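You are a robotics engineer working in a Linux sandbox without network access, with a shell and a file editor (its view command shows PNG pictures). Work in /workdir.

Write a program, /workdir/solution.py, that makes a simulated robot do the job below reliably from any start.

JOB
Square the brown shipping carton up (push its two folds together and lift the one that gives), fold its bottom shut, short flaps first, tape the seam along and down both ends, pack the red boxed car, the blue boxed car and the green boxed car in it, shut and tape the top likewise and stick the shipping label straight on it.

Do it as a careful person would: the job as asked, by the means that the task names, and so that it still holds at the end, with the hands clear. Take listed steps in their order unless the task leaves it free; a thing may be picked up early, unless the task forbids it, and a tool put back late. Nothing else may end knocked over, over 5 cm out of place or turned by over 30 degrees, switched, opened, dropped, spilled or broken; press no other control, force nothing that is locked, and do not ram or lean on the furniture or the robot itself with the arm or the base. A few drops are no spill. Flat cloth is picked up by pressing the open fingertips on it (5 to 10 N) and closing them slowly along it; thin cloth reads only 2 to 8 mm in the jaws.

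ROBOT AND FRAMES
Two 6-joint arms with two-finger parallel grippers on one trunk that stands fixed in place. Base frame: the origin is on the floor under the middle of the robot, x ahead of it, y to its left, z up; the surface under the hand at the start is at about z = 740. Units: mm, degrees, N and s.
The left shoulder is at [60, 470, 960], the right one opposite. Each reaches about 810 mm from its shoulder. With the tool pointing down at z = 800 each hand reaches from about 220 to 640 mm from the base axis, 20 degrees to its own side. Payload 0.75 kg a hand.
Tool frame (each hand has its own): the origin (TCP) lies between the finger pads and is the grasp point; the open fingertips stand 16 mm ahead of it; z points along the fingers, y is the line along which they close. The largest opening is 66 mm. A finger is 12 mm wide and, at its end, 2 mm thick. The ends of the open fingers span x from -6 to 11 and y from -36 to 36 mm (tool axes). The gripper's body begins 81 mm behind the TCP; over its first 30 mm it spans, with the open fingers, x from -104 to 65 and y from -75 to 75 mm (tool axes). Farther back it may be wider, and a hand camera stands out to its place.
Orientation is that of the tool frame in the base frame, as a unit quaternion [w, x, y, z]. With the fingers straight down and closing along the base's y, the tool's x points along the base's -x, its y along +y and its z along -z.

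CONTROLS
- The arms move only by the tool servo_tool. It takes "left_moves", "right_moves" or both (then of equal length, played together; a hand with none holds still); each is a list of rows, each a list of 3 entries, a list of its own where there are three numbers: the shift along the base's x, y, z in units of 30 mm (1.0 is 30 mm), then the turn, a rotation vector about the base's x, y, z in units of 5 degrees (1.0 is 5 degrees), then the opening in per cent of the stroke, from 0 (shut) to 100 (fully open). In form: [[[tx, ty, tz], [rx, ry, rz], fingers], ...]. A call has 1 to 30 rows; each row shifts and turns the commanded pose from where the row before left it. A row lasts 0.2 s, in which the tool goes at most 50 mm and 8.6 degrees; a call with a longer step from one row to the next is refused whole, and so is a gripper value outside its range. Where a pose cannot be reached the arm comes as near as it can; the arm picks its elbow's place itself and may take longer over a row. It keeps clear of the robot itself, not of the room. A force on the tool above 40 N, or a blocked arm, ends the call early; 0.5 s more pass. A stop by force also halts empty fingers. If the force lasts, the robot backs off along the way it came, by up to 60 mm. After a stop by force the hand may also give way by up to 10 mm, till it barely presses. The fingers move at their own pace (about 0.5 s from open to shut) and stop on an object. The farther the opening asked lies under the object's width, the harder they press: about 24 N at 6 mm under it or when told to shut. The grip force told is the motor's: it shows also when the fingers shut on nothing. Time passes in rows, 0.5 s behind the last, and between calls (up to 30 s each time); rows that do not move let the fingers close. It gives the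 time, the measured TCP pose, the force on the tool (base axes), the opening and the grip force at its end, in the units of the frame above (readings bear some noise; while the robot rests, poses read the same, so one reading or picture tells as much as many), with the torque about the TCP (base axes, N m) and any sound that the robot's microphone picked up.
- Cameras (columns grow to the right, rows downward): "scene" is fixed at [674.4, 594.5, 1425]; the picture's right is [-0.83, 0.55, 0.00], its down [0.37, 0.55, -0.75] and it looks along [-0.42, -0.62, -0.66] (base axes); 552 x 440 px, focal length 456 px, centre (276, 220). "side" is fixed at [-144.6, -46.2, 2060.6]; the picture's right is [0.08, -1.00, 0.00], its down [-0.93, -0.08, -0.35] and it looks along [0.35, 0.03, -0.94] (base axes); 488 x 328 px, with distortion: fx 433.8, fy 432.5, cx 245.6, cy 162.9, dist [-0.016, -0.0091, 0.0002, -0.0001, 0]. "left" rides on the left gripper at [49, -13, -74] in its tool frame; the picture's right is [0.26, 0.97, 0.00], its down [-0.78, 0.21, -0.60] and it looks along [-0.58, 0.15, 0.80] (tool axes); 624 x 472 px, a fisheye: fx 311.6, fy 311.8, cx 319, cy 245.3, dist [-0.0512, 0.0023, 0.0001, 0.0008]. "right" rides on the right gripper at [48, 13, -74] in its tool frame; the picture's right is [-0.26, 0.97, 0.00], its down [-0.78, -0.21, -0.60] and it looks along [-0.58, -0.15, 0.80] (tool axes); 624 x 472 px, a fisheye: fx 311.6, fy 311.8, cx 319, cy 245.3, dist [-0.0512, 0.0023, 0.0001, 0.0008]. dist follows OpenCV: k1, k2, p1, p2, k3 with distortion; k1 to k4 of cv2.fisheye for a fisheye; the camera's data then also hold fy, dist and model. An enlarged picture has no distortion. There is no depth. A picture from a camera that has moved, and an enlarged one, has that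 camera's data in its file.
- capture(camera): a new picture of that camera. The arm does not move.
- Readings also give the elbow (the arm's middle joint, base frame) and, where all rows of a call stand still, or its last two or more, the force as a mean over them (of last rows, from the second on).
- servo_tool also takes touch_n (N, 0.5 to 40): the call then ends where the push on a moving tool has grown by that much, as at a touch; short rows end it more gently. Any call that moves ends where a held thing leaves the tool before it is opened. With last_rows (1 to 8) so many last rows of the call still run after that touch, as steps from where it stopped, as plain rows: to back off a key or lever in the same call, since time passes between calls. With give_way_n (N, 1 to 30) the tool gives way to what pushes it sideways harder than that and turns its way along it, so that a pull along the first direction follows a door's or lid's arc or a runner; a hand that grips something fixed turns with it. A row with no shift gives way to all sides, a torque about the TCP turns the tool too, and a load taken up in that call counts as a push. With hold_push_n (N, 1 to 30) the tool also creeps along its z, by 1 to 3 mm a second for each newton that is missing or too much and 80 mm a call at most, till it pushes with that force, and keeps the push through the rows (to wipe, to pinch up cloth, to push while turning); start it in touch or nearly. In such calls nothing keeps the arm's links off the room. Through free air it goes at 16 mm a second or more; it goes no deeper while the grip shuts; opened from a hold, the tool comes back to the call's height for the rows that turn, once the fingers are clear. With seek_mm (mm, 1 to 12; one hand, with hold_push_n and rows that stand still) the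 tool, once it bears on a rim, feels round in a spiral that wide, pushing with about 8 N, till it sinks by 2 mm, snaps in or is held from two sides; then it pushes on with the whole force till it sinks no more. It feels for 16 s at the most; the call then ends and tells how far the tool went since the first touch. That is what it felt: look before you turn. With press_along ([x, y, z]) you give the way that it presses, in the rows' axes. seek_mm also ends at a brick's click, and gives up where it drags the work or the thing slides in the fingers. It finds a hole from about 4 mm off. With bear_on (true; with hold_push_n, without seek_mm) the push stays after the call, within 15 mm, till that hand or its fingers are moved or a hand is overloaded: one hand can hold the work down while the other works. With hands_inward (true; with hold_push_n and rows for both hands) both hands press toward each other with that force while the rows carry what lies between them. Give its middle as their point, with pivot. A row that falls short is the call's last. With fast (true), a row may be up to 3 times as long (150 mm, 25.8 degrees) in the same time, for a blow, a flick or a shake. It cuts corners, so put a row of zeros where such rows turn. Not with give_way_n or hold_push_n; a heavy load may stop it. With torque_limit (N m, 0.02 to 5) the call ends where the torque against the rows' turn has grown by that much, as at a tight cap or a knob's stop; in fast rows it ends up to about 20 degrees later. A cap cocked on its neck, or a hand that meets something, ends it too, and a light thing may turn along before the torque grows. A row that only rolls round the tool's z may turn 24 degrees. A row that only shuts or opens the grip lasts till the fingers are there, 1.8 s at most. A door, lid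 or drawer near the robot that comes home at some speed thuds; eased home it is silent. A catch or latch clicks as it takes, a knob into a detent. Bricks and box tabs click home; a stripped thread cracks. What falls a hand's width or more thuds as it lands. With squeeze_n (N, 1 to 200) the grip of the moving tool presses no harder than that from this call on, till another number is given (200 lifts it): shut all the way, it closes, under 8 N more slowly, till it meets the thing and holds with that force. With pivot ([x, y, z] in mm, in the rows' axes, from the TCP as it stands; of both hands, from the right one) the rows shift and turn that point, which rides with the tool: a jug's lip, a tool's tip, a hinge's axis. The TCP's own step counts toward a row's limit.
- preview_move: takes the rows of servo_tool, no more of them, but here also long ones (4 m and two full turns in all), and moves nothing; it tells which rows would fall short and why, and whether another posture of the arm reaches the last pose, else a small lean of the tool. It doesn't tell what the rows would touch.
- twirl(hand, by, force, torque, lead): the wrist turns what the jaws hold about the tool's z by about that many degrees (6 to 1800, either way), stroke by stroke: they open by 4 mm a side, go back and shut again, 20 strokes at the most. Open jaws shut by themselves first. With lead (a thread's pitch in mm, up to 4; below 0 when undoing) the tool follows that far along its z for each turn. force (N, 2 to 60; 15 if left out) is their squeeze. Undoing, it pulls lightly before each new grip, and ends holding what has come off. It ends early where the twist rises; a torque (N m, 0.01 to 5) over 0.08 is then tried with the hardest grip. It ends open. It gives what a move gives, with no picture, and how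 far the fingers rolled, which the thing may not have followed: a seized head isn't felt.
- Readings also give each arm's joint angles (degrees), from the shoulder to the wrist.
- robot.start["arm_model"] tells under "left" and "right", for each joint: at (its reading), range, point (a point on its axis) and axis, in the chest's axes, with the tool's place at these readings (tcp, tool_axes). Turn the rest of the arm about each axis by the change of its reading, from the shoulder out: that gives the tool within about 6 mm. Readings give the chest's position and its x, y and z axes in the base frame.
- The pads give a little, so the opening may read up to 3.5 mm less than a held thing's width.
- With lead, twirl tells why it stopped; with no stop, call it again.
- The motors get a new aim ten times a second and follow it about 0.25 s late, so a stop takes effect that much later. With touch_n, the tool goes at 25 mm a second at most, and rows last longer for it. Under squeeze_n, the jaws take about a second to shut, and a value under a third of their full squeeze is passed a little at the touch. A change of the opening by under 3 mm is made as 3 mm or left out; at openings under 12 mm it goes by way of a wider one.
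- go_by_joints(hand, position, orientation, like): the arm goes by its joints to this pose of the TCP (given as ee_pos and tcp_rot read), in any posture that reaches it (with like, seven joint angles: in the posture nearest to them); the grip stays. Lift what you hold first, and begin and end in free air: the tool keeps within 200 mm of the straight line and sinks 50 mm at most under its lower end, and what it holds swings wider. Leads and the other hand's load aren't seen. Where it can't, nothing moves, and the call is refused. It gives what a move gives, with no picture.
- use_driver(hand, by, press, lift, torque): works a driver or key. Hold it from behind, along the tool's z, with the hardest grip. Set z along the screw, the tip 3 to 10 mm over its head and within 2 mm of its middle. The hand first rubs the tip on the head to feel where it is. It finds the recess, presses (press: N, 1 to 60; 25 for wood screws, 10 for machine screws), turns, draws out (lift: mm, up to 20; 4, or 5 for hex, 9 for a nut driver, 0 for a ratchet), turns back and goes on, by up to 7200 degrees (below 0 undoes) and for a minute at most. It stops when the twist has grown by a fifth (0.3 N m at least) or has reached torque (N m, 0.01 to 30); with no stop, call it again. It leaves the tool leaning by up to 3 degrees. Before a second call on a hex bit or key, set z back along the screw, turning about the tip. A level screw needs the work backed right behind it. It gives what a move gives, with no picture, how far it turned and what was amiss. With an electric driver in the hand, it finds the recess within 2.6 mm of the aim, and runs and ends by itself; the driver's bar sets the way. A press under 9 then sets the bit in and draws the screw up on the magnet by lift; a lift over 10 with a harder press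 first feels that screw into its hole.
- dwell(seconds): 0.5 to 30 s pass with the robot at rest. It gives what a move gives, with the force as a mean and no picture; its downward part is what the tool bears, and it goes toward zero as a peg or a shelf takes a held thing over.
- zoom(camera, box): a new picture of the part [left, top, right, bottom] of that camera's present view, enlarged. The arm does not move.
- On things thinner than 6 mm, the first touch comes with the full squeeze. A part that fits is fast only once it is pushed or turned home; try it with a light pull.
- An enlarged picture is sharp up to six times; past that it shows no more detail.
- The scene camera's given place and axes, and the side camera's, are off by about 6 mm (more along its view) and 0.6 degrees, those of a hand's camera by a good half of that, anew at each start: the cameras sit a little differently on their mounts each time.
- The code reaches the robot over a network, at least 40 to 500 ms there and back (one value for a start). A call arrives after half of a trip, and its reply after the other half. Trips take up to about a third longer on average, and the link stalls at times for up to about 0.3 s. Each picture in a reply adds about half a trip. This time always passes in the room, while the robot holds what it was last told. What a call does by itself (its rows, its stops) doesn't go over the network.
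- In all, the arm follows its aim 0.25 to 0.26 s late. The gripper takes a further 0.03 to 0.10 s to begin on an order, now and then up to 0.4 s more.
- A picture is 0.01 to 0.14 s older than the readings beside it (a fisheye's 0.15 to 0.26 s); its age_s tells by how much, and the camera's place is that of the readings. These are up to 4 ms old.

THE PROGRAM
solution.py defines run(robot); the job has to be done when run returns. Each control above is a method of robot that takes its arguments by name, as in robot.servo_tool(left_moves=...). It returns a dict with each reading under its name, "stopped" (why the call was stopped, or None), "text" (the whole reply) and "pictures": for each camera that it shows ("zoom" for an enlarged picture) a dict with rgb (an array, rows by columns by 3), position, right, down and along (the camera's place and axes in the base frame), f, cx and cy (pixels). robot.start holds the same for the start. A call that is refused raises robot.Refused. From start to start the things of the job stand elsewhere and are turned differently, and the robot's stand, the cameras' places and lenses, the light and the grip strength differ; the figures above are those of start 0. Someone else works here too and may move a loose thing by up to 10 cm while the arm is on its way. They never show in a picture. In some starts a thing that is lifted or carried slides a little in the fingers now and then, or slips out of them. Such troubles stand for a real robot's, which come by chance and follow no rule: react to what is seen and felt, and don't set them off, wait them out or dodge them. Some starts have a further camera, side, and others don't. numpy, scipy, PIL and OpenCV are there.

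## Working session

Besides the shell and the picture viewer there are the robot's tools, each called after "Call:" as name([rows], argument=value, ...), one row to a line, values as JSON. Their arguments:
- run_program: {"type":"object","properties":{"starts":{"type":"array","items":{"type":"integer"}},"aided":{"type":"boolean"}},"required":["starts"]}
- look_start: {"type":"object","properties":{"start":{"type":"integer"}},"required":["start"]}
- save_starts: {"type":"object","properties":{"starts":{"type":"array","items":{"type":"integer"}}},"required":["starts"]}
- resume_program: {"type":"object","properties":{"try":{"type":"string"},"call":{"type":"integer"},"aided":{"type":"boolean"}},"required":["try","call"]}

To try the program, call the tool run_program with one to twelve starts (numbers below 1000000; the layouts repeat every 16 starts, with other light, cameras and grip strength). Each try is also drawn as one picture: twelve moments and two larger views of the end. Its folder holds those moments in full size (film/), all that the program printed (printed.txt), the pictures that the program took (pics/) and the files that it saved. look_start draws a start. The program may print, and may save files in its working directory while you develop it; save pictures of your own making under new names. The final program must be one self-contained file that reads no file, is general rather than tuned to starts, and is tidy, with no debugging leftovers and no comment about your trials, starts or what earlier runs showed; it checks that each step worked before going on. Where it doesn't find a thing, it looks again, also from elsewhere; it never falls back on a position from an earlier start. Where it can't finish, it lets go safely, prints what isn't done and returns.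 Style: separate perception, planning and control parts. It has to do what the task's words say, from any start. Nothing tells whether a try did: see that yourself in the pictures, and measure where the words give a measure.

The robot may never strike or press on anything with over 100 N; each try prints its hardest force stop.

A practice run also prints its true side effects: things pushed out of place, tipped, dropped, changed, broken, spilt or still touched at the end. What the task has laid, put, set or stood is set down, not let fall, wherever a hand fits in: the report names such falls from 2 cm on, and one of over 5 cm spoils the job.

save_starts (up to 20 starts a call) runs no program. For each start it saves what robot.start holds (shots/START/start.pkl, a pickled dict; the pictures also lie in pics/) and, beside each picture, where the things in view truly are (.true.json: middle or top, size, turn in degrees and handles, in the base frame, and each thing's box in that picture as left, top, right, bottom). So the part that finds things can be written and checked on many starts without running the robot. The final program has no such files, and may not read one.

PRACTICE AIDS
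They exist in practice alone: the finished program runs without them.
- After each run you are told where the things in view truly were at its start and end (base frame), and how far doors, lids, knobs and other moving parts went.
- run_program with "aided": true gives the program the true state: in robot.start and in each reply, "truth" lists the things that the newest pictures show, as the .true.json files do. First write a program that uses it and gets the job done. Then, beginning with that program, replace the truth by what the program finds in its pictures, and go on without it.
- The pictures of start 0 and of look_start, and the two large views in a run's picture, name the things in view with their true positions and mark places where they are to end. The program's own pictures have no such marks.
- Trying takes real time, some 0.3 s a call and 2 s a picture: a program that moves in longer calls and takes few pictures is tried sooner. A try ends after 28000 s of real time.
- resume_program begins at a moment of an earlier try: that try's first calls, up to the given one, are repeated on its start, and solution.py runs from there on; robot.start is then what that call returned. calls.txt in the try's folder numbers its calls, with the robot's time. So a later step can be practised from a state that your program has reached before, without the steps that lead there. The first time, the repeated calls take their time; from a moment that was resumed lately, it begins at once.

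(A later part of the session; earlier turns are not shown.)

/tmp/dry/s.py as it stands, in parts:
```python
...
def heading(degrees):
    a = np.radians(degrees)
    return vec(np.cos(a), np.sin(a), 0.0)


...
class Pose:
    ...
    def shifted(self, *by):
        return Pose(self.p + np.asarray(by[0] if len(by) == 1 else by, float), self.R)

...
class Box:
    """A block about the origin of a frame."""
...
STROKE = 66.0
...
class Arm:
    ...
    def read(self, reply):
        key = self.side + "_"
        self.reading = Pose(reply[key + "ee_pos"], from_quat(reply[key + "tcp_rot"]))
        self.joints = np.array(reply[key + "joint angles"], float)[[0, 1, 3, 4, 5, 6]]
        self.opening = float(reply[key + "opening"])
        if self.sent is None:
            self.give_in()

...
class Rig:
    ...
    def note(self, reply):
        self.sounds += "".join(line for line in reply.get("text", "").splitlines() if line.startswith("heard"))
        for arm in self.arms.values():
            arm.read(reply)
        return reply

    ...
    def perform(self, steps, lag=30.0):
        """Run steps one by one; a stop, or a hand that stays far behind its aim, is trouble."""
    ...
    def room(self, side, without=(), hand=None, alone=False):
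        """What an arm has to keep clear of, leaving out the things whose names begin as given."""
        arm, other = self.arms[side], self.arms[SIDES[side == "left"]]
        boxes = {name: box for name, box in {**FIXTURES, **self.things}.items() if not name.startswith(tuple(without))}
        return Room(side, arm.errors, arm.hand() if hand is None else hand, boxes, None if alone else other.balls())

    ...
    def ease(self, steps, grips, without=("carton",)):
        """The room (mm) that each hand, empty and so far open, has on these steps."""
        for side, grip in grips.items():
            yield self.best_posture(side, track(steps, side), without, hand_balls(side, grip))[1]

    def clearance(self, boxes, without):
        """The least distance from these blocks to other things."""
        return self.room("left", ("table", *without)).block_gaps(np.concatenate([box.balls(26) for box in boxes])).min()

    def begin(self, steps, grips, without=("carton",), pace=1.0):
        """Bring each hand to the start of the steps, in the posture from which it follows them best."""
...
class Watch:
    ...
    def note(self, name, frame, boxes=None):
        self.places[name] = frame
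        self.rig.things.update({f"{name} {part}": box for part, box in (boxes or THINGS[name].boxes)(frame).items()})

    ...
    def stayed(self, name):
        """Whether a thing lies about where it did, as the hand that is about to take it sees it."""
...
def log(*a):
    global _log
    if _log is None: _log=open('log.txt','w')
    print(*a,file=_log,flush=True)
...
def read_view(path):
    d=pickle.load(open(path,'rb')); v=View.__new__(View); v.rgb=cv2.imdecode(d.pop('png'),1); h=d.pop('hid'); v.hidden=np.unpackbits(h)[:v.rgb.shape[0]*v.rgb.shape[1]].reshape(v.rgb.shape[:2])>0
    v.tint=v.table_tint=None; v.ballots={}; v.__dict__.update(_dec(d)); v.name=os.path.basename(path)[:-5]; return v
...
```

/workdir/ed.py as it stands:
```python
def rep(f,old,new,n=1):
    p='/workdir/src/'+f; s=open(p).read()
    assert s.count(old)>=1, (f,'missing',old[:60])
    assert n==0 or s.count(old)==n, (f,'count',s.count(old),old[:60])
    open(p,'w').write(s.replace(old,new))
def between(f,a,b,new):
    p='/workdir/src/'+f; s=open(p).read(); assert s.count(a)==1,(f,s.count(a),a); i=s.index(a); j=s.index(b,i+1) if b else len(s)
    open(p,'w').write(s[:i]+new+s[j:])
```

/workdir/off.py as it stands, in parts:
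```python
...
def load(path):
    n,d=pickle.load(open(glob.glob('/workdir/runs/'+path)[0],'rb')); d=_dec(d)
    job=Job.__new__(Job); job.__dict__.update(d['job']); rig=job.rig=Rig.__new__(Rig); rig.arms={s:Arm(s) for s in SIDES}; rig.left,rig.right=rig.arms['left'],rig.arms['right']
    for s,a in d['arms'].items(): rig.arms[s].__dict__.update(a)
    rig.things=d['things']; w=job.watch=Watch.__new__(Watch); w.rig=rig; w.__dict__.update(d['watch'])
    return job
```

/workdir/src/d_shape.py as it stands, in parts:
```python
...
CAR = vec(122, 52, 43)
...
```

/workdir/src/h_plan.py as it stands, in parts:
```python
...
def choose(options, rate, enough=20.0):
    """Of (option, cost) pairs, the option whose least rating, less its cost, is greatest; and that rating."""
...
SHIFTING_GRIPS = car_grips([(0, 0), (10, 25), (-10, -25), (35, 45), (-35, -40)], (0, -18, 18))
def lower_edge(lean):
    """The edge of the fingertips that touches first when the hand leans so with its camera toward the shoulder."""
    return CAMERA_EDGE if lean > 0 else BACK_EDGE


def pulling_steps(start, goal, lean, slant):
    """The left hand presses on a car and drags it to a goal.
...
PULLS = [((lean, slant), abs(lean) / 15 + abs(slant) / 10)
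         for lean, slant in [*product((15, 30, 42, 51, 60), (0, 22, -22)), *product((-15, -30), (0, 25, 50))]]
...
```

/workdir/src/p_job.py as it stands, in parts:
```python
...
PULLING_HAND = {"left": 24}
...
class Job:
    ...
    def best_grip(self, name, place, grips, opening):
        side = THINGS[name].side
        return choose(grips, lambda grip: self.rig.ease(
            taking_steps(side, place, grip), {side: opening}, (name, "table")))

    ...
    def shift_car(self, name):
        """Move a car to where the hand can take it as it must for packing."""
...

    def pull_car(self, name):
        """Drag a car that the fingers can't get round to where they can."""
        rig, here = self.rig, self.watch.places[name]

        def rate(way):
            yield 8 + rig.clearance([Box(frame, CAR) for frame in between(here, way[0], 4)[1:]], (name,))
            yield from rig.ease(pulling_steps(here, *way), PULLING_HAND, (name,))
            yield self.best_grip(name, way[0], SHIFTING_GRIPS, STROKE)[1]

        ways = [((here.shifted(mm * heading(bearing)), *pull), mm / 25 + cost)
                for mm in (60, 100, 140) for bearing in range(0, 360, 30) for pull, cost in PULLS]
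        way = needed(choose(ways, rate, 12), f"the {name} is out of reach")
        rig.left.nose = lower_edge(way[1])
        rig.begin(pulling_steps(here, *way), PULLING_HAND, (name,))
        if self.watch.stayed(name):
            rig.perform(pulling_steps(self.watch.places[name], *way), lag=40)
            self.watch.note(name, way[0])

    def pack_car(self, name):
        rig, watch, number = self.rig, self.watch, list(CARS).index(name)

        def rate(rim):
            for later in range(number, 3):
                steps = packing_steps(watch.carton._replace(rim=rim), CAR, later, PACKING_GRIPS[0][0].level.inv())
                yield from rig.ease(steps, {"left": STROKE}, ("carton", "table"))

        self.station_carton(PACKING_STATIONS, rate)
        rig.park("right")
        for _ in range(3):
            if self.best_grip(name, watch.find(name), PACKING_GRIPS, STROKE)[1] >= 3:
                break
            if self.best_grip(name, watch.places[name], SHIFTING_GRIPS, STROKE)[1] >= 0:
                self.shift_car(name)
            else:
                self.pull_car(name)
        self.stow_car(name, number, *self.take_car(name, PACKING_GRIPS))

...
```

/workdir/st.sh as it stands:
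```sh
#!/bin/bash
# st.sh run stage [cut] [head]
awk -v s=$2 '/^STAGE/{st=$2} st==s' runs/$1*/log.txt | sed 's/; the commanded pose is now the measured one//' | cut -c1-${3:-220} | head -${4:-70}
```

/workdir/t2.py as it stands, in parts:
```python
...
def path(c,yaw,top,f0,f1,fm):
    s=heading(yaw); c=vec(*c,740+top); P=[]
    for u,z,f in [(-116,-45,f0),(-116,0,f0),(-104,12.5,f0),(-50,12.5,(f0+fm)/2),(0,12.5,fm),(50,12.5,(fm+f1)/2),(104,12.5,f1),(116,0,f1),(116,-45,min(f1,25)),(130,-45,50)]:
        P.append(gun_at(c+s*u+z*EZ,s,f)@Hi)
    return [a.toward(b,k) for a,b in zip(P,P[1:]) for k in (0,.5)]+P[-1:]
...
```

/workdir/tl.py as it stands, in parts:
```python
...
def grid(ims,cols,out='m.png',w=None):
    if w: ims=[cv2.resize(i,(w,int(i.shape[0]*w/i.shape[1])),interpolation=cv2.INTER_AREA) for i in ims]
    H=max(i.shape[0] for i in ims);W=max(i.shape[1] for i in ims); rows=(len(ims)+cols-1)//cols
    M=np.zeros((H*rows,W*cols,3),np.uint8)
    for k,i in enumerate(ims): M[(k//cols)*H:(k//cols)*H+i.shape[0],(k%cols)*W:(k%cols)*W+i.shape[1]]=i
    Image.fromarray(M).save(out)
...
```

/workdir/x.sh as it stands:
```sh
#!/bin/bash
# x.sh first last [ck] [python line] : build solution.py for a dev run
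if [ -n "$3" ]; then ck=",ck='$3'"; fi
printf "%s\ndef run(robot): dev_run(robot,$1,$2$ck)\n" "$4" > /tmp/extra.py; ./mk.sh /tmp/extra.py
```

```bash
cd /workdir && for d in runs/1[0-2][0-9]_*; do awk -v d=$d '/tight reach_for left/{t=$0} /chose best_grip/{c=$0} /grip left 34/{ if (t!="" || $4+0>51.5) {print substr(d,6), $4, "|", c, "|", t; p=1}; t=""; c=""; next} p&&/TROUBLE|do lift/{print "     ->", substr($0,1,90); p=0}' $d/log.txt 2>/dev/null; done | cut -c1-190 | head -50; grep -h "do pull_car" runs/1[0-2]*/log.txt | wc -l
```

```text
107_start32 55.8 |   chose best_grip G(-14,-3,19)(4,3,-9) 4 |   tight reach_for left 4 5 robot step1.2 (54,26,113,-2,69,154)
     ->   TROUBLE 436 the red car is not between the fingers @ run:2923 pack:2571 pack_car:2616 sh
107_start32 55.1 |   chose best_grip G(-14,-3,19)(4,3,-9) 1 |   tight reach_for left 1 2 robot step1.2 (55,25,114,-2,68,153)
     ->   TROUBLE 453 the red car is not between the fingers @ run:2923 pack:2571 pack_car:2616 sh
107_start32 54.9 |   chose best_grip G(3,-3,19)(0,3,-10) -5 |   tight reach_for left -5 -8 robot step1.2 (45,12,133,13,44,133)
     ->    do lift 2166 #472 (-3,-1,-8)
113_start48 54.8 |   chose best_grip G(-20,-2,16)(4,3,-9) 1 |   tight reach_for left 1 3 robot step1.2 (56,27,111,-3,69,-27)
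     ->    do lift 2188 #431 (-1,0,0)
115_start51 54.6 |  | 
     ->    do lift 2187 #461 (0,0,3)
115_start60 54.0 |   chose best_grip G(33,-2,19)(5,2,-9) 5 |   tight reach_for left 5 6 robot step1.2 (53,23,119,-10,67,155)
     ->    do lift 2187 #415 (1,-1,4)
115_start60 53.8 |  | 
     ->    do lift 2187 #483 (2,-2,4)
119_start74 56.8 |   chose best_grip None -inf | 
     ->    do lift 2205 #510 (1,1,1)
122_start80 49.9 |   chose best_grip G(3,0,20)(0,0,-10) 1 |   tight reach_for left 1 2 robot step1.0 (45,12,139,-2,28,132)
     ->    do lift 2219 #453 (-1,-1,0)
122_start83 52.5 |  | 
     ->    do lift 2219 #443 (1,1,1)
125_start92 53.2 |  | 
     ->    do lift 2227 #453 (-2,0,3)
125_start92 53.5 |  | 
     ->    do lift 2227 #484 (-1,3,2)
125_start94 53.2 |  | 
     ->    do lift 2227 #439 (1,-1,2)
125_start94 54.0 |  | 
     ->    do lift 2227 #470 (0,0,1)
125_start94 54.0 |  | 
     ->    do lift 2227 #500 (0,2,-2)
126_start91 55.7 |   chose best_grip None -inf | 
     ->    do lift 2240 #487 (0,3,1)
126_start96 54.7 |   chose best_grip G(-20,-2,16)(4,3,-9) 3 |   tight reach_for left 3 4 robot step1.2 (55,27,111,-2,69,-27)
     ->   TROUBLE 485 stopped in row 5 (left hand): the held thing left the tool; the commanded po
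11
```

```bash
cd /workdir && cat > /tmp/e.py <<'EOF'
import sys; sys.path.insert(0,'/workdir')
from ed import *
between('p_job.py','    def pull_car(self, name):','    def pack_car(', '''    def best_pull(self, name):
        """The place, and the hand's lean and slant, for dragging a car to where the fingers get round it."""
        rig, here = self.rig, self.watch.places[name]

        def rate(way):
            yield 8 + rig.clearance([Box(frame, CAR) for frame in between(here, way[0], 4)[1:]], (name,))
            yield from rig.ease(pulling_steps(here, *way), PULLING_HAND, (name,))
            yield self.best_grip(name, way[0], SHIFTING_GRIPS, STROKE)[1]

        ways = [((here.shifted(mm * heading(bearing)), *pull), mm / 25 + cost)
                for mm in (60, 100, 140) for bearing in range(0, 360, 30) for pull, cost in PULLS]
        return choose(ways, rate, 12)

    def pull_car(self, name, goal, lean, slant):
        rig, watch = self.rig, self.watch
        rig.left.nose = lower_edge(lean)
        rig.begin(pulling_steps(watch.places[name], goal, lean, slant), PULLING_HAND, (name,))
        if watch.stayed(name):
            rig.perform(pulling_steps(watch.places[name], goal, lean, slant), lag=40)
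            watch.note(name, goal)

    def bring_car(self, name):
        """Bring a car that is awkward to take to a better place, by lifting or by dragging, whichever has more room."""
        lifting = self.best_grip(name, self.watch.places[name], SHIFTING_GRIPS, STROKE)[1]
        way, pulling = self.best_pull(name) if lifting < 4 else (None, lifting)
        if pulling > lifting:
            self.pull_car(name, *way)
        else:
            self.shift_car(name)

''')
rep('p_job.py','''            if self.best_grip(name, watch.places[name], SHIFTING_GRIPS, STROKE)[1] >= 0:
                self.shift_car(name)
            else:
                self.pull_car(name)
''','''            self.bring_car(name)
''')
EOF
python3 /tmp/e.py; sed -n 485,494p runs/126_start96/calls.txt | cut -c1-140
./x.sh 7 9 126_start96 "_p=Job.pack
def pack(self,name):
    if not getattr(self,'fx',0):
        self.fx=1
        for a in self.rig.arms.values(): a.give_in()
        self.watch.know(self.watch.carton._replace(rim=Pose((406,11,848),rot_z(-115)))); self.watch.see_carton()
    _p(self,name)
Job.pack=pack"
```

```text
485 1086.0 s servo_tool
486 1087.0 s servo_tool
487 1088.9 s servo_tool
488 1092.0 s servo_tool
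489 1092.9 s go_by_joints
490 1094.4 s servo_tool
491 1098.8 s servo_tool
492 1098.9 s capture
493 1104.2 s servo_tool
494 1104.3 s capture
```

Call:
resume_program(try="runs/126_start96", call=492, aided=true)

```text
start 96: the program ran to its end; ended at 1369 s after 138 calls; force stops 0; side effects: none; picture: runs/127_start96/film.png
truly, at the start (base frame, mm): brown shipping carton middle [297.0, 29.0, 742.0], turned -61.0 degrees; red boxed car middle [226.0, 232.0, 761.0], turned 85.0 degrees; brown shipping carton inside top [256.0, 6.0, 816.0], turned -61.0 degrees; blue boxed car middle [338.0, 291.0, 761.0], turned -85.0 degrees; green boxed car middle [529.0, 259.0, 761.0], turned 63.0 degrees; shipping label middle [430.0, -291.0, 815.0], turned -77.0 degrees; brown shipping carton back wall middle [367.0, -98.0, 751.0], turned to 178.0 degrees (shut 90.0, open 0.0); brown shipping carton back top flap middle [446.0, -54.0, 751.0], turned to 0.0 degrees (shut 90.0, open 0.0); brown shipping carton back bottom flap middle [288.0, -141.0, 751.0], turned to 0.0 degrees (shut 90.0, open 0.0); brown shipping carton left wall middle [283.0, 53.0, 748.0], turned to 2.0 degrees (shut 90.0, open 0.0); brown shipping carton front top flap middle [376.0, 73.0, 742.0], turned to 0.0 degrees (shut 90.0, open 0.0); brown shipping carton front bottom flap middle [218.0, -14.0, 742.0], turned to 0.0 degrees (shut 90.0, open 0.0); brown shipping carton left top flap middle [359.0, 95.0, 748.0], turned to 0.0 degrees (shut 90.0, open 0.0); brown shipping carton left bottom flap middle [208.0, 12.0, 748.0], turned to 0.0 degrees (shut 90.0, open 0.0); label feeder middle [456.0, -285.0, 777.0], turned -77.0 degrees; carton leaflet middle [668.0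, -101.0, 873.0], turned -84.0 degrees
truly, at the end (base frame, mm): brown shipping carton middle [341.0, 44.0, 795.0], turned 65.0 degrees; red boxed car middle [439.0, 76.0, 769.0], turned 152.0 degrees; brown shipping carton inside top [408.0, 12.0, 748.0], turned 65.0 degrees; blue boxed car middle [385.0, -49.0, 769.0], turned -20.0 degrees; green boxed car middle [412.0, 14.0, 765.0], turned 156.0 degrees; shipping label middle [430.0, -291.0, 815.0], turned -77.0 degrees; brown shipping carton front top flap middle [329.0, 49.0, 883.0], turned to -19.4 degrees (shut 90.0, open 0.0); brown shipping carton right top flap middle [451.0, 106.0, 881.0], turned to -0.0 degrees (shut 90.0, open 0.0); brown shipping carton back top flap middle [488.0, -23.0, 883.0], turned to -20.9 degrees (shut 90.0, open 0.0); brown shipping carton left top flap middle [366.0, -79.0, 881.0], turned to 0.0 degrees (shut 90.0, open 0.0); brown shipping carton right wall middle [451.0, 105.0, 795.0], turned to 89.3 degrees (shut 90.0, open 0.0); brown shipping carton back wall middle [476.0, -17.0, 795.0], turned to 90.7 degrees (shut 90.0, open 0.0); brown shipping carton left wall middle [366.0, -79.0, 795.0], turned to 89.3 degrees (shut 90.0, open 0.0); brown shipping carton right bottom flap middle [436.0, 72.0, 746.0], turned to 89.7 degrees (shut 90.0, open 0.0); brown shipping carton front bottom flap middle [374.0, 28.0, 742.0], turned to 90.1 degrees (shut 90.0, open 0.0); brown shipping carton back bottom flap middle [443.0, -2.0, 742.0], turned to 89.9 degrees (shut 90.0, open 0.0)
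truly, parts that move: brown shipping carton back wall turns from 90 (shut) to 0 (open) degrees: 178 at the start, 45 to 178 on the way, 90.7 at the end; brown shipping carton back top flap turns from 90 (shut) to 0 (open) degrees: 0 at the start, -46.6 to 2.2 on the way, -20.9 at the end; brown shipping carton back bottom flap turns from 90 (shut) to 0 (open) degrees: 0 at the start, -0.9 to 90.3 on the way, 89.9 at the end; brown shipping carton left wall turns from 90 (shut) to 0 (open) degrees: 2 at the start, 2 to 135 on the way, 89.3 at the end; brown shipping carton front top flap turns from 90 (shut) to 0 (open) degrees: 0 at the start, -44.1 to 2.3 on the way, -19.4 at the end; brown shipping carton front bottom flap turns from 90 (shut) to 0 (open) degrees: 0 at the start, -1.9 to 90.3 on the way, 90.1 at the end; brown shipping carton left top flap turns from 90 (shut) to 0 (open) degrees: 0 at the start, 0 to 0 on the way, 0 at the end; brown shipping carton left bottom flap turns from 90 (shut) to 0 (open) degrees: 0 at the start, -10.5 to 133.9 on the way, 89.7 at the end
```

```bash
cd /workdir && ./st.sh 127 7 190 60
```

```text
STAGE 7 packing the red car call 453 clock 1098.9 cpu 2
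  carton 0456l,0459r (406,13,848)-115 d (0,2,0) (0,-19,0,-22) skew-1 a0.86 | bbf=90 btf=-21 fbf=90.1 ftf=-19.4 lbf=89.8 lw=89.3 rbf=89.8 err(2,2) 1
  chose best_place (406,13,848)-115 20
  fit find red 0462l (215,250,762)97 d [-5.3 19.  12.6] a0.80 err(-1,0,0) 0 tilt0
  chose best_grip G(-33,-2,19)(-5,2,-9) -17
  rated best_grip G(-33,-2,19)(-5,2,-9) -17
  chose best_grip G(-3,-3,19)(0,3,-10) -9
  rated best_grip G(-3,-3,19)(0,3,-10) -9
  chose best_pull [(265,337,762)97 -30 0] 10
  fit stayed red 0464l (216,251,762)96 d [ 0.4  1.2 -0.7] a0.88 err(-1,1,0) -0 tilt0
   do pull_car 2745 #474 (-1,1,0) (0,0,-1) (0,0,0) (-1,-2,0) (-2,0,0) (-1,-1,0) (-2,-1,0) (-2,-1,0) (-2,-1,-1) (1,0,1)
  fit find red 0476l (266,337,762)96 d [ 0.4  0.9 -0.8] a0.87 err(-1,1,0) -0 tilt0
  chose best_grip G(33,0,19)(5,0,-9) 2
  rated best_grip G(33,0,19)(5,0,-9) 2
  fit stayed red 0480l (267,335,762)96 d [ 0.7 -2.8 -0.1] a0.60 err(0,-2,0) -0 tilt0
   do reach_for 2235 #481 (0,-2,-2)
   do reach_for 2237 #485 (-2,-1,0)
   grip left 34 56.2 29.6N
   do lift 2248 #488 (0,-1,0)
  chose shift_car (435,325,762)96 20
   do set_down 2258 #492 (0,-2,-2)
   do set_down 2266 #494 (0,-1,1)
  fit find red 0496l (437,327,762)98 d [2.3 2.1 1.8] a0.92 err(-1,-1,0) 0 tilt0
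  fit stayed red 0498l (437,330,762)98 d [-0.2  3.1  0.1] a0.93 err(-1,2,0) 1 tilt0
   do reach_for 2235 #499 (0,1,2)
   do reach_for 2237 #503 (-2,0,0)
   grip left 34 50.1 30.2N
   do lift 2248 #507 (0,0,2)
  fit in_hand red 0508l (438,331,860)98 d [ 1.9 -1.3  1.6  1.5] a0.95 err(0,2,0) 0 tilt0
  fit carton_stayed card 0514r (407,14,848)-114 d [0.7 1.8 0.4] a0.87 
   do stow_car 2787 #515 (1,1,-2)
  fit in_hand red 0519l (433,66,847)153 d [-1.4 -0.   0.9  3. ] a0.94 err(2,-1,1) 1 tilt31
   do stow_car 2790 #520 (0,-1,-1)
   grip left 66.0 65.9 0.0N
   do stow_car 2796 #523 (1,2,4) (0,0,2)
  vote in_carton card 0525l 0.49
  vote in_carton red 0525l -0.46
```

```bash
cd /workdir && cat > mv.py <<'EOF'
import sys,glob,pickle,os,numpy as np
for pre in sys.argv[1:]:
  for d in sorted(glob.glob('/workdir/runs/'+pre+'*')):
    last={}; out=[]
    st=[(int(l.split('call')[1].split()[0]),l.split()[1]) for l in open(d+'/log.txt') if l.startswith('STAGE')]
    for f in sorted(glob.glob(d+'/v*.view')):
        T=pickle.load(open(f,'rb'))['extra']['truth']; n=int(os.path.basename(f)[1:5]); s=[b for a,b in st if a<=n][-1]
        for k,t in T.items():
            if ('car' in k.split() or k in('label feeder','leaflet','red tape gun')) and 'centre' in t:
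                c=np.array(t['centre']+[t['yaw']])
                if k in last and (np.abs(c[:3]-last[k][1][:3]).max()>2.5 or abs((c[3]-last[k][1][3]+180)%360-180)>2.5) and not (k=='red tape gun' and s in('1','5','12','14')) and not ('car' in k.split() and int(s)>=7+['red','blue','green'].index(k.split()[0])):
                    out.append(f"{k.split()[0] if 'car' in k.split() else k.split()[-1]} s{s} #{last[k][0]}-{n} {(c-last[k][1]).astype(int).tolist()}")
                last[k]=(n,c)
    print(os.path.basename(d),'; '.join(out)[:400])
EOF
python3 mv.py 122 125 126
```

```text
122_start80 gun s2 #69-88 [44, 44, 0, 8]; gun s2 #89-101 [-3, -1, 0, 3]
122_start81 gun s2 #70-92 [10, -4, 0, 40]
122_start82 gun s2 #71-87 [61, -112, 0, 38]
122_start83 red s1 #62-64 [-91, 42, 0, 4]
122_start84 gun s2 #71-91 [6, -7, 0, 42]
122_start85 gun s2 #96-124 [3, -2, 0, 0]
125_start88 gun s2 #69-90 [53, 18, 0, 41]
125_start90 
125_start92 
125_start93 gun s2 #69-104 [90, -47, 0, 38]
125_start94 gun s2 #68-87 [1, -11, 0, 3]; green s2 #160-175 [4, 0, 0, -2]
125_start95 gun s2 #72-89 [0, -40, 0, -26]
126_start86 gun s2 #70-117 [8, -54, 0, 46]
126_start87 
126_start89 gun s2 #77-96 [-5, -25, 0, 50]
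126_start91 
126_start96 gun s2 #71-92 [45, 43, 0, 8]; red s2 #93-105 [6, 20, 0, 13]; blue s2 #93-105 [2, 4, 0, 0]; green s2 #93-105 [2, 3, 0, 2]; blue s2 #114-142 [0, 4, 0, -1]; green s2 #114-142 [1, 6, 0, 1]
126_start97 gun s2 #69-86 [9, -6, 0, 40]
```

```bash
cd /workdir && ./st.sh 126_start96 2 200 50; sed -n 130,215p src/h_plan.py
```

```text
STAGE 2 squaring the carton up call 87 clock 212.2 cpu 61
  chose drag_flat_carton (407,40,749)-98 -0
  rated drag_flat_carton (407,40,749)-98 -0 7 1 4 6
  chose best_drag [[105. -40.   0.] 10] 6
  fit carton_stayed card 0092l,0093r (278,-60,746)-60 d [-2.   0.9  1.8] a0.74 
   do drag_flat_carton 2368 #103 (-1,0,0)/(0,1,0) (0,1,-2)/(0,1,-3) (0,1,-2)/(0,1,-3) (-8,-4,-1)/(1,-4,-4) (-5,-3,-1)/(-1,-5,-4) (-3,-1,-1)/(3,-5,-4) (-3,0,0)/(4,-6,-4) (-3,0,0)/(4,-5,-4) (-2,1,-2)/(2
  carton 0105l,0107r (354,56,746)-99 d (0,9,0) (0,0,0,0) skew88 a0.92 | lw=2 err(-18,-65) 0
  CK call 108
  chose drag_flat_carton (406,42,749)-100 4
  rated drag_flat_carton (406,42,749)-100 5 8 4
  fit carton_stayed card 0113l,0114r (354,53,746)-99 d [-0.1  2.1  0.4] a0.45 
  chose push_folds (418,113,740)-100 4
  rated push_folds (418,113,740)-100 5 8 4
   do push_folds 2382 #116 (-1,1,0)/(1,1,1) (0,2,1)/(1,-1,1)
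   do push_folds 2384 #121 (-2,0,-2)/(1,1,-1) (-1,-1,0)/(1,1,-1)
   do push_folds 2390 #122 (-1,-1,0)/(0,1,1)
   do push_folds 2393 #131 (-3,-8,0)/(-1,1,0) (-2,-1,0)/(-3,-2,-1) (-2,-1,0)/(-3,-3,-1) (-2,0,0)/(-2,-2,-3) (-2,0,0)/(-3,-1,-2) (-2,0,0)/(-3,1,-1)
   do push_folds 2402 #135 (-2,0,0)/(-1,-1,-3) (-2,0,0)/(-1,-1,-3) (-1,-1,0)/(1,-2,-4) (-2,0,0)/(0,-2,-4)
   do push_folds 2404 #140 (-1,0,0)/(-4,-3,-4) (-2,-1,0)/(-3,0,-3) (-1,-1,2)/(-1,-2,-1) (0,0,3)/(-1,0,2)
  carton 0142l,0144r (356,70,793)-98 d (-1,-3,-3) (0,0,0,0) skew47 a0.79 | lw=42.7 err(-16,-51) 1
  CK call 145
  chose best_raising [(380,45,920)-92 left 45 10] 3
  rated best_raising [(380,45,920)-92 left 45 10] 3 3
  chose best_raising [(380,45,920)-92 left 45 10] 3
  rated best_raising [(380,45,920)-92 left 45 10] 3 3
  tight stand_up left 3 4 elbow step10.0 (47,46,24,5,101,-40)
  fit carton_stayed card 0151l (359,68,793)-99 d [ 3.3 -1.5 -0.9] a0.85 
   do stand_up 2412 #156 (-1,1,0) (0,0,1) (1,0,1) (1,0,3) (-2,-1,3)
   do stand_up 2414 #157 (-1,3,-1)
   grip left 0 2.4 30.4N
   do stand_up 2418 #162 (0,0,4) (4,-1,7) (-2,-1,0) (-2,0,-7)
   grip left 40 40.5 0.5N
   do stand_up 2420 #164 (-1,0,2)
  carton 0166l,0168r (364,56,920)-108 d (-16,11,0) (0,0,0,0) skew43 a0.86 | lw=47.9 err(-34,-42) 0
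  CK call 169
  chose best_place (380,10,920)-92 4
  rated best_place (380,10,920)-92 34 63 17 29 35 4
  chose best_pinch [24 1] 4
  rated best_pinch [24 1] 4
  tight station_carton right 4 6 elbow step1.0 (65,51,26,2,77,-8)
  fit carton_stayed card 0173r (367,57,920)-108 d [2.8 1.5 0.6] a0.87 
   do slide 2463 #174 (1,-2,-8)
   grip right 0 2.4 30.2N
   do slide 2467 #179 (3,-3,-8) (4,-5,-8) (3,-5,-8) (3,-5,-8)
    ! 183 servo_tool  ["right hand out of reach, approached as far as the arm can: row 1 (row 1: the arm can't take that pose from this posture; short by 0.0 mm and 4.0 degrees)"]
   grip right 40 40.3 0.1N
   do slide 2470 #184 (-10,6,8)
  carton 0186l,0188r (378,15,920)-92 d (-2,5,0) (0,0,0,0) skew42 a0.79 | ftf=-1.2 lw=47.6 err(-20,-47) -0
  chose best_place (378,15,920)-92 20
  fit carton_stayed card 0194l,0195r (377,15,920)-92 d [-0.8 -0.3 -0.3] a0.84 
RAISINGS = [((side, dip, slant), dip / 4 + slant / 10) for side in SIDES for dip in (35, 45, 55) for slant in (10, 25)]


def facing_hands(left, right, lean, nose=CAMERA_EDGE):
    """Both hands at two points, leaning away from each other."""
    across = unit((right - left) * vec(1, 1, 0))
    hinge = np.cross(EZ, across)
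    return {side: reaching(point, axes_zx(turn(hinge, SIDE[side] * lean) @ -EZ, -SIDE[side] * across), nose)
            for side, point in zip(SIDES, (left, right))}


def outer_folds(flat, angle, gap=0.0, lean=FOLD_LEAN):
    """Where the fingertips meet the two folds of the lying carton, from below but clear of the table."""
    folds = vec(-LONG / 2 - gap, ON_FOLD, 0), vec(LONG / 2 + gap, ON_FOLD, 0.5) + SHORT * rot_y(-angle)[:, 0]
    return [flat.at(x, y, max(z, FINGER_WIDTH * heading(tilt)[1])) for (x, y, z), tilt in zip(folds, (lean, FOLD_LEAN))]


def beside_folds(flat, angle, gap, lift=0.0):
    return facing_hands(*np.add(outer_folds(flat, angle, gap), lift * EZ), FOLD_LEAN)


def pushing_folds(flat, strokes):
    """Push the two folds together and lift the right one, which gives."""
    steps = []
    for angle, force, lean in strokes:
        left, right = outer_folds(flat, angle, 0, lean)
        hands = {**facing_hands(left, right, lean), "right": facing_hands(left, right, FOLD_LEAN)["right"]}
        push = force * unit(right - left)
        steps.append(Step(hands, {"left": (push @ flat.x) * flat.x - force / 5 * EZ, "right": 0.5 * EZ - push}, 30))
    return steps


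def feeling_steps(flat):
    """Come down beside the flat carton's folds till the fingertips bear on the table."""
    over, near, on = (beside_folds(flat, 0, 6, lift) for lift in (50, 25, 0))
    return [Step(over), Step(near), Step(on, None, 30), Step(on, {side: -6 * EZ for side in SIDES})]


def opening_steps(flat, angle, place):
    """Come to the folds and make them give; slide the carton to a place, open it wide, and come away."""
    return ([Step(beside_folds(flat, angle, 6), SLACK), Step(beside_folds(flat, angle, -2), None, 15)]
            + pushing_folds(flat, [(angle, 11, FOLD_LEAN)] + [stroke for stroke in GIVING if stroke[0] > angle]),
            pushing_folds(place, OPENING) + [Step(beside_folds(place, 41, 12, lift), SLACK) for lift in (8, 60)])


def lifted(steps, lifts):
    return [step._replace(hands={side: pose.shifted(0, 0, lifts[side]) for side, pose in step.hands.items()})
            for step in steps]


def wall_frame(tube, number):
    """A frame in the middle of a flap's crease, x along the crease and z up the flap."""
    along = sheared(heading(90 * number + 90), tube.skew)
    return tube.rim @ Pose(sheared(CREASES[number] * vec(1, 1, 0), tube.skew), axes_zx(EZ, along))


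def tipped(tube, tip):
    """The lying carton, tipped up over its far edge."""
    edge = tube.rim.at(sheared(vec(0, -HALF_WALLS[1], -RIM_ON_FLAPS), tube.skew))
    return tube._replace(rim=tube.rim.turned(tube.rim.x, -tip, about=edge))


def raising_steps(tube, place, side, dip, slant):
    """A dipping hand hooks the lying carton's upper flap and lifts; it pinches it and hangs the carton upright."""
    pinch = reaching(vec(45, 0, 42), axes_zx(rot_y(-SIDE[side] * slant) @ -EZ, -SIDE[side] * EX))
    hooking = [wall_frame(tipped(tube, tip), 1) @ pinch.shifted(0, -20, 0).turned(EX, askew, about=74 * EZ)
               for tip, askew in ((0, dip), (6, dip - 12), (16, dip / 2), (32, 0))]
    first, last = (wall_frame(each, 1) @ pinch for each in (tipped(tube, 32), tube._replace(rim=place)))
    carrying = [first.toward(last, share).shifted(0, 0, lift)
                for share, lift in ((0, 0), (0.2, 45), (0.6, 60), (1, 30), (1, 0))]
    return (one_hand(side, [hooking[0].advanced(-50)] + hooking, speed=40),
            one_hand(side, carrying + [last.advanced(-50)]))


def bending_steps(tube, past):
    """Both hands go round the standing carton's short flaps by its blunt corners, pull it past square, and leave."""
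    sense, start = np.copysign(1, tube.skew), abs(tube.skew)

    def step(skew, strain=0.0, inward=0.0, back=0.0):
        hands = {side: wall_frame(tube._replace(skew=sense * skew), number) @ Pose(inward * EY, turn(EX, 11))
                 @ reaching(vec(-sense * OFF_MIDDLE, 0, 42 + back), axes_zx(-EZ, -SIDE[side] * EX))
                 for side, number in zip(SIDES, (2, 0))}
        apart = hands["right"].at(TIP_MIDDLE) - hands["left"].at(TIP_MIDDLE)
        pull = apart * min(strain / SPRINGBACK, 1) * YIELDING / (2 * OFF_MIDDLE * LONG * heading(skew)[0])
        return Step(hands, {"left": -pull, "right": pull})
```

```bash
cd /workdir && ./st.sh 126_start86 12 230 50; sed -n 330,404p src/h_plan.py; ls runs/126_start86/*.view | tail -22 | xargs -n1 basename | tr '\n' ' '
```

```text
STAGE 12 taping the top call 567 clock 1330.8 cpu 232
  fit stayed tape 0571r (406,-338,740)-30 d [ 6.3 -2.6  0.3] a0.76 err(5,0,0) 1 tilt0
   do reach_for 2227 #572 (-1,0,0)
   do reach_for 2229 #573 (0,1,-1)
   grip right 0 21.8 32.7N
   do lift 2240 #576 (0,-1,0)
  fit carton_stayed card 0580l (372,-16,848)-31 d [ 2.4  0.4 -0.5] a0.86 
   do run_tape 2614 #581 (0,-4,-1)
  chose best_slopes [108 32] 12
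  fit in_hand tape 0587l,0588r (559,-100,965)161 d [ 0.2  3.3 -2.8  0.6] a0.52 err(37,9,-17) -0 tilt87
  chose best_slopes [108 32] 12
   do roll 2619 #590 (-1,1,3) (-1,0,1)
    ! 592 servo_tool  ['heard: rip']
   do roll 2619 #592 (1,0,1) (11,-11,-2)
    ! 593 servo_tool  ['heard: rip']
    ! 594 servo_tool  ['heard: rip']
   do roll 2619 #594 (13,-10,0) (12,-12,-1)
   do roll 2619 #596 (6,-7,-3) (5,-6,-1)
  fit in_hand tape 0597r (534,-77,974)147 d [1.1 0.5 0.4 1.5] a0.57 err(36,1,-16) -3 tilt90
    ! 601 servo_tool  ['heard: rip']
    ! 602 servo_tool  ['heard: rip']
   do roll 2619 #603 (6,-5,0) (6,-7,-2) (8,-8,1) (4,-8,-1) (4,-3,-1) (4,-4,-1)
   do run_tape 2637 #604 (0,0,1)
    ! 607 servo_tool  ['heard: rip, rip, rip']
    ! 608 servo_tool  ['heard: rip, rip']
   do roll 2619 #608 (4,-4,-1) (2,2,1)
   do run_tape 2640 #609 (1,1,1)
   do run_tape 2642 #613 (0,-4,-1)
    ! 614 servo_tool  ['heard: rip']
    ! 615 servo_tool  ['heard: rip']
   do roll 2619 #618 (3,1,2) (13,-4,6) (9,-4,4) (10,-3,6) (8,-4,7)
    ! 620 servo_tool  ['heard: rip']
   do roll 2619 #620 (2,-1,7) (-8,1,0)
    ! 621 servo_tool  ['heard: rip']
    ! 622 servo_tool  ['heard: rip']
   do roll 2619 #622 (-10,1,-1) (-11,1,-1)
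    ! 623 servo_tool  ['heard: snap, rip']
    ! 625 servo_tool  ['heard: snap']
   do roll 2619 #626 (3,-2,2) (2,-2,3) (2,0,4) (0,0,3)
   do run_tape 2646 #627 (0,0,-1)
  heard True
   do set_down 2250 #631 (1,1,-2)
   do set_down 2258 #633 (1,0,-3)
  carton 0635l,0637r (367,-11,848)-31 d (-2,5,0) (90,92,80,91) skew-1 a0.70 | bbf=90 btf=90.3 fbf=90 ftf=90.1 lbf=89.7 ltf=90 lw=90 rbf=89.7 rtf=90 err(-1,1) -1
  vote taped tape 0635l,0637r 0.81
  vote taped tape 0639l 0.95
  vote taped tape 0641r 0.95


def turning_over(body, station, sense):
    """The body on its side and on its bottom at the station, each with the spot that is pressed and the lean."""
    axis = station.y * np.sign(station.y @ body.y)
    down = np.column_stack([np.cross(axis, -EZ), axis, -EZ])
    lying, upright = (set_on_table(Pose(station.p, turn(station.y, sense * angle) @ down)) for angle in (90, 180))
    along = 45 * np.sign(lying.x[2])
    return (lying, vec(along, 0, -21), 0), (upright, vec(along, 0, 37), 12)


# ---------------------------------------------------------------- planning: taping

ROLLER, ROLLER_RADIUS, PINCH = vec(138, -37, 29), 12.5, vec(-41, 0, 20)
ON_WALL, ON_TOP = HALF_WALLS[0] + ROLLER_RADIUS, 1.9 + ROLLER_RADIUS
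GUN_BALLS = np.concatenate([
    Box.between(Pose(), (-157, -11, 14), (-27, 11, 44)).balls(),
    Box.between(Pose(), (-5, -15, 0), (75, 65, 58)).balls(30),
    [(*(vec(34, 25, z) + 39 * heading(a)), 15) for a in range(0, 360, 30) for z in (14, 44)],
    [(x, y, z, r) for x, y, r in ((138, -37, 12.5), (126, -15, 10), (103, -5, 14)) for z in (10, 29, 48)]])
GUN_GRIP = reaching(vec(-35, 0, 13), axes_zx(rot_y(-35) @ -EZ, EX))
# Once lifted, the gun's nose sinks between the pads.
HANGING_GUN = GUN_GRIP.inv() @ Pose(PINCH, rot_y(19)) @ Pose(-PINCH)
GUN_OPENING = 50
GUN_GRIPS = [(Grip(at.shifted(turn(EX, roll) @ EZ * 60), at, GUN_GRIP), abs(roll) / 1.5)
             for roll in (0, -9, 9, -18, 18, -27, 27)
             for at in [GUN_GRIP.turned(EX, roll, vec(0, 0, 25)).shifted(0, 0, max(0, abs(roll) - 18) / 3)]]


def gun_steps(rim, held, strokes, left=None):
    """A stroke gives the roller's place along the seam and over the rim, the gun's slope, and the push."""
    steps = []
    for along, height, slope, ahead, up in strokes:
        R = axes_zx(-rim.y, turn(rim.y, slope) @ rim.x)
        gun = Pose(rim.at(along, 0, height) - R @ ROLLER, R)
        pushes = {"right": up * EZ - ahead * rim.x, **({} if left is None else {"left": left})}
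        steps.append(Step({"right": gun @ held.inv()}, pushes, 25))
    return steps


def gun_slopes(favoured=115):
    """The slopes at the two end walls, with costs: the flatter the gun points at a wall, the less it is pried loose."""
    return {(far, near): abs(favoured - far) / 3 + (near - 27) / 2.5
            for far in (115, 108, 100) for near in (27, 32, 37)}


Stroke = namedtuple("Stroke", "before_far onto_far up_far off_far onto_top along_top "
                              "to_edge onto_near down_near tear_off")


def tape_stroke(far, near, push=0.0):
    """The parts of one strip, with the gun's slope at the two end walls and the push on them."""
    return Stroke(
        before_far=[(136, -10, far - 4, 0, 0), (128, -46, far, 0, 0)],
        onto_far=[(ON_WALL, -46, far, 0, 0), (ON_WALL, -38, far, push, 1)],
        up_far=[(ON_WALL, -28, far, push, 1), (ON_WALL, -10, far, push, 1)],
        off_far=[(ON_WALL, -5, far, 2.5, 1), (ON_WALL, -3, far - 8, 1, 1)],
        onto_top=[(117, 10, 94, 1, 2), (111, 18, 88, 1, 2), (93, 18, 84, 1.5, 1),
                  (93, ON_TOP, 82, 1.5, -9), (45, ON_TOP, 78, 1.5, -10), (45, ON_TOP, 78, 0.5, -10)],
        along_top=[(-10, ON_TOP, 63, 1.2, -10), (-58, ON_TOP, 52, 1, -10)],
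        to_edge=[(-85, ON_TOP, 50, 1, -9), (-100, ON_TOP, 48, 1, -5), (-113, 13, 40, 1, -2), (-123, 4, near + 3, 1, -2),
                 (-124, -6, near, 1, -2)],
        onto_near=[(-ON_WALL, -6, near, 0, -1), (-ON_WALL, 0, near, -push - 1, -1)],
        down_near=[(-ON_WALL, -30, near, -push - 1, -2), (-ON_WALL, -47, near, -push - 1, -2)],
        tear_off=[(-121, -38, near + 4, 0, 0), (-150, -15, 45, 0, 0), (-160, 25, 62, 0, 0), (-166, 62, 68, 0, 0)])


def roller_sunk(gun, lag, rim):
    """How far the roller lies below its aim, where the gun has swung in the pads till it lags so at an end wall."""
    way = np.cross(gun.z, gun.at(ROLLER) - gun.at(PINCH))
    return lag[2] - way[2] * (lag @ rim.x) / (way @ rim.x)


def over_both_flaps(rim, height, along=-55.0, across=0.0, lean=18.0):
    """The left hand, fingertips spread across the seam."""
v0545right.view v0546left.view v0564left.view v0566right.view v0571right.view v0580left.view v0587left.view v0588right.view v0597right.view v0635left.view v0637right.view v0639left.view v0641right.view v0647left.view v0648right.view v0660left.view v0662right.view v0665right.view v0670right.view v0683left.view v0726left.view v0731right.view 
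```

```bash
cd /workdir && cat > /tmp/v.py <<'EOF'
exec(open('/workdir/tl.py').read())
d='/workdir/runs/126_start86/'
grid([read_view(d+n+'.view').rgb for n in('v0635left','v0639left','v0641right','v0731right')],2)
EOF
python3 /tmp/v.py
```

```text
(no output)
```

View /workdir/m.png

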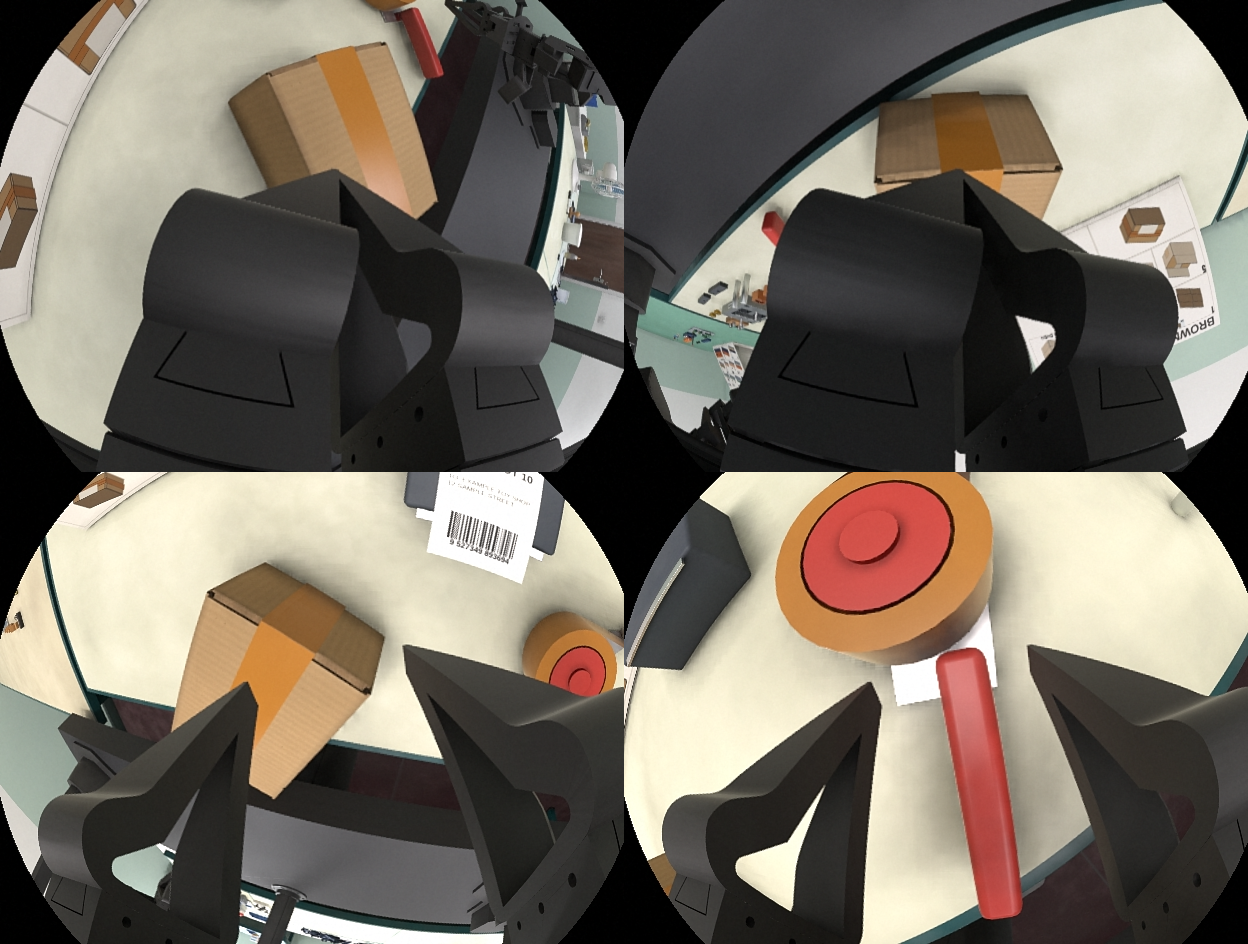

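```bash
cd /workdir && ./x.sh 0 99 "" && grep -n "def find_leaflet" -B12 -A28 src/d_shape.py; for d in runs/12[256]_*; do echo -n "$(basename $d) "; grep -m1 "fit find_leaflet" $d/log.txt | cut -c20-140; done
```

```text
175-LABEL = [Part("paper", sheet((-38, -57), (38, 57), 0))]
176-FEEDER = [Part("dark", prism(sheet((-59, -26), (59, 83), -1), 74))] + LABEL
177-# The leaflet's frame lies in the middle of its board's foot, y away from the robot.
178-LEAFLET_TOP = vec(0, 124, 265)
179-LEAFLET = [Part("paper", ring([(-210, 0, 0), (210, 0, 0), LEAFLET_TOP + 210 * EX, LEAFLET_TOP - 210 * EX])[None])]
180-
181-
182-def car_shape(colour, size=CAR):
183-    faces = prism(sheet(-size / 2, size / 2, size[2] / 2), size[2])
184-    return [Part(colour, faces[1:]), Part(colour, faces[:1], 2.0)]
185-
186-
187:def find_leaflet(views):
188-    frames = [Pose((x, y, TABLE), rot_z(yaw)) for x in range(520, 880, 45) for y in range(-240, 241, 60)
189-              for yaw in (-115, -90, -65)]
190-    return fit_on_table(views, LEAFLET, max(frames, key=lambda frame: support(views, LEAFLET, frame)), (30, 30, 12))
191-
192-
193-# ---------------------------------------------------------------- perception: the standing carton
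194-#
195-# The rim is a frame in the middle of the open end, level with the long flaps' creases, x along the seam.
196-# Flaps are counted round from the one at +x; a flap's angle is 0 upright and 90 shut.
197-
198-RIM_ON_FLAPS, RIM_ON_BOTTOM, FLAT_ANGLE = 179.7, 108.5, 2.0
199-CREASES = np.array([(101.9, 0, -3.8), (0, 74.4, 0), (-101.9, 0, -3.8), (0, -74.4, 0)])
200-HALF_WALLS = vec(103.75, 76.25)
201-BODY_TO_RIM = Pose((0, 0, 53.3))
202-TUBE_CORNERS = lattice((-HALF_WALLS[0], HALF_WALLS[0]), (-HALF_WALLS[1], HALF_WALLS[1]), (-RIM_ON_FLAPS, 73))
203-Carton = namedtuple("Carton", "rim depth flaps skew", defaults=[0.0])
204-
205-
206-def sheared(points, skew):
207-    """Points of the square carton, as they lie when its walls are out of square by an angle."""
208-    return points + np.clip(points[..., 1:2], -SHORT / 2, SHORT / 2) * (heading(90 - skew) - EY)
209-
210-
211-def open_tube(rim, skew):
212-    """The carton with both ends open, set on the table however its rim is turned."""
213-    lowest = rim.at(sheared(TUBE_CORNERS, skew))[:, 2].min()
214-    return Carton(rim.shifted(0, 0, TABLE - lowest), RIM_ON_FLAPS, np.zeros(4), skew)
215-
122_start80 paper 0046l,0048l,0051r,0053r,0055s (578,-111,740)-84 d [12.6  9.   5.9] a0.67 err(148,180,-75) -7 tilt0
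122_start81 paper 0045l,0047l,0050r,0052r,0054s (803,84,740)-88 d [13.2 23.7  1.8] a0.42 err(160,460,-75) -29 tilt0
122_start82 paper 0046l,0048l,0051r,0053r,0055s (675,178,740)-93 d [-25.5  -2.5  -3.3] a0.65 err(88,353,-75) -6 tilt0
122_start83 paper 0047l,0049l,0052r,0054r,0056s (677,69,740)-78 d [-22.7   8.7 -12.8] a0.69 err(79,476,-75) -18 tilt0
122_start84 paper 0046l,0048l,0051r,0053r,0055s (697,37,740)-81 d [ -3.2 -23.5   8.6] a0.36 err(113,318,-75) -15 tilt0
122_start85 paper 0047l,0049l,0052r,0054r,0056s (738,29,740)-91 d [-7.2 29.3 -1.1] a0.67 err(180,357,-75) 4 tilt0
125_start88 paper 0045l,0047l,0050r,0052r,0054s (666,141,740)-95 d [10.7 21.4 -5.5] a0.84 err(109,386,-75) -35 tilt0
125_start90 paper 0046l,0048l,0051r,0053r,0055s (669,-53,740)-87 d [13.5  6.6  2.6] a0.75 err(138,229,-75) 12 tilt0
125_start92 paper 0051l,0053l,0056r,0058r,0060s (580,7,740)-92 d [14.6  7.4 -2.3] a0.59 err(53,362,-75) 5 tilt0
125_start93 paper 0046l,0048l,0051r,0053r,0055s (655,82,740)-89 d [-0.2 22.3  0.9] a0.69 err(153,257,-75) -23 tilt0
125_start94 paper 0045l,0047l,0050r,0052r,0054s (670,87,740)-89 d [-29.7  27.4 -23.6] a0.68 err(173,397,-75) -27 tilt0
125_start95 paper 0046l,0048l,0051r,0053r,0055s (835,71,740)-104 d [ 45.4  11.3 -14.4] a0.11 err(196,373,-75) 23 tilt0
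126_start86 paper 0047l,0049l,0052r,0054r,0056s (638,117,740)-80 d [-16.6  -2.9   9.6] a0.63 err(70,315,-75) 15 tilt0
126_start87 paper 0047l,0049l,0052r,0054r,0056s (655,-20,740)-88 d [ -0.3 -20.4   2.1] a0.65 err(63,338,-75) 8 tilt0
126_start89 paper 0047l,0049l,0052r,0054r,0056s (736,93,740)-91 d [-54.3  33.1  -1.3] a0.51 err(165,377,-75) -5 tilt0
126_start91 paper 0048l,0050l,0053r,0055r,0057s (683,-112,740)-89 d [-17.1   8.4   0.8] a0.73 err(87,306,-75) 37 tilt0
126_start96 paper 0046l,0048l,0051r,0053r,0055s (577,-112,740)-84 d [-33.    7.8   6.3] a0.54 err(147,179,-75) -7 tilt0
126_start97 paper 0046l,0048l,0051r,0053r,0055s (785,83,740)-91 d [-4.5 22.7 -1.5] a0.63 err(142,459,-75) -32 tilt0
```

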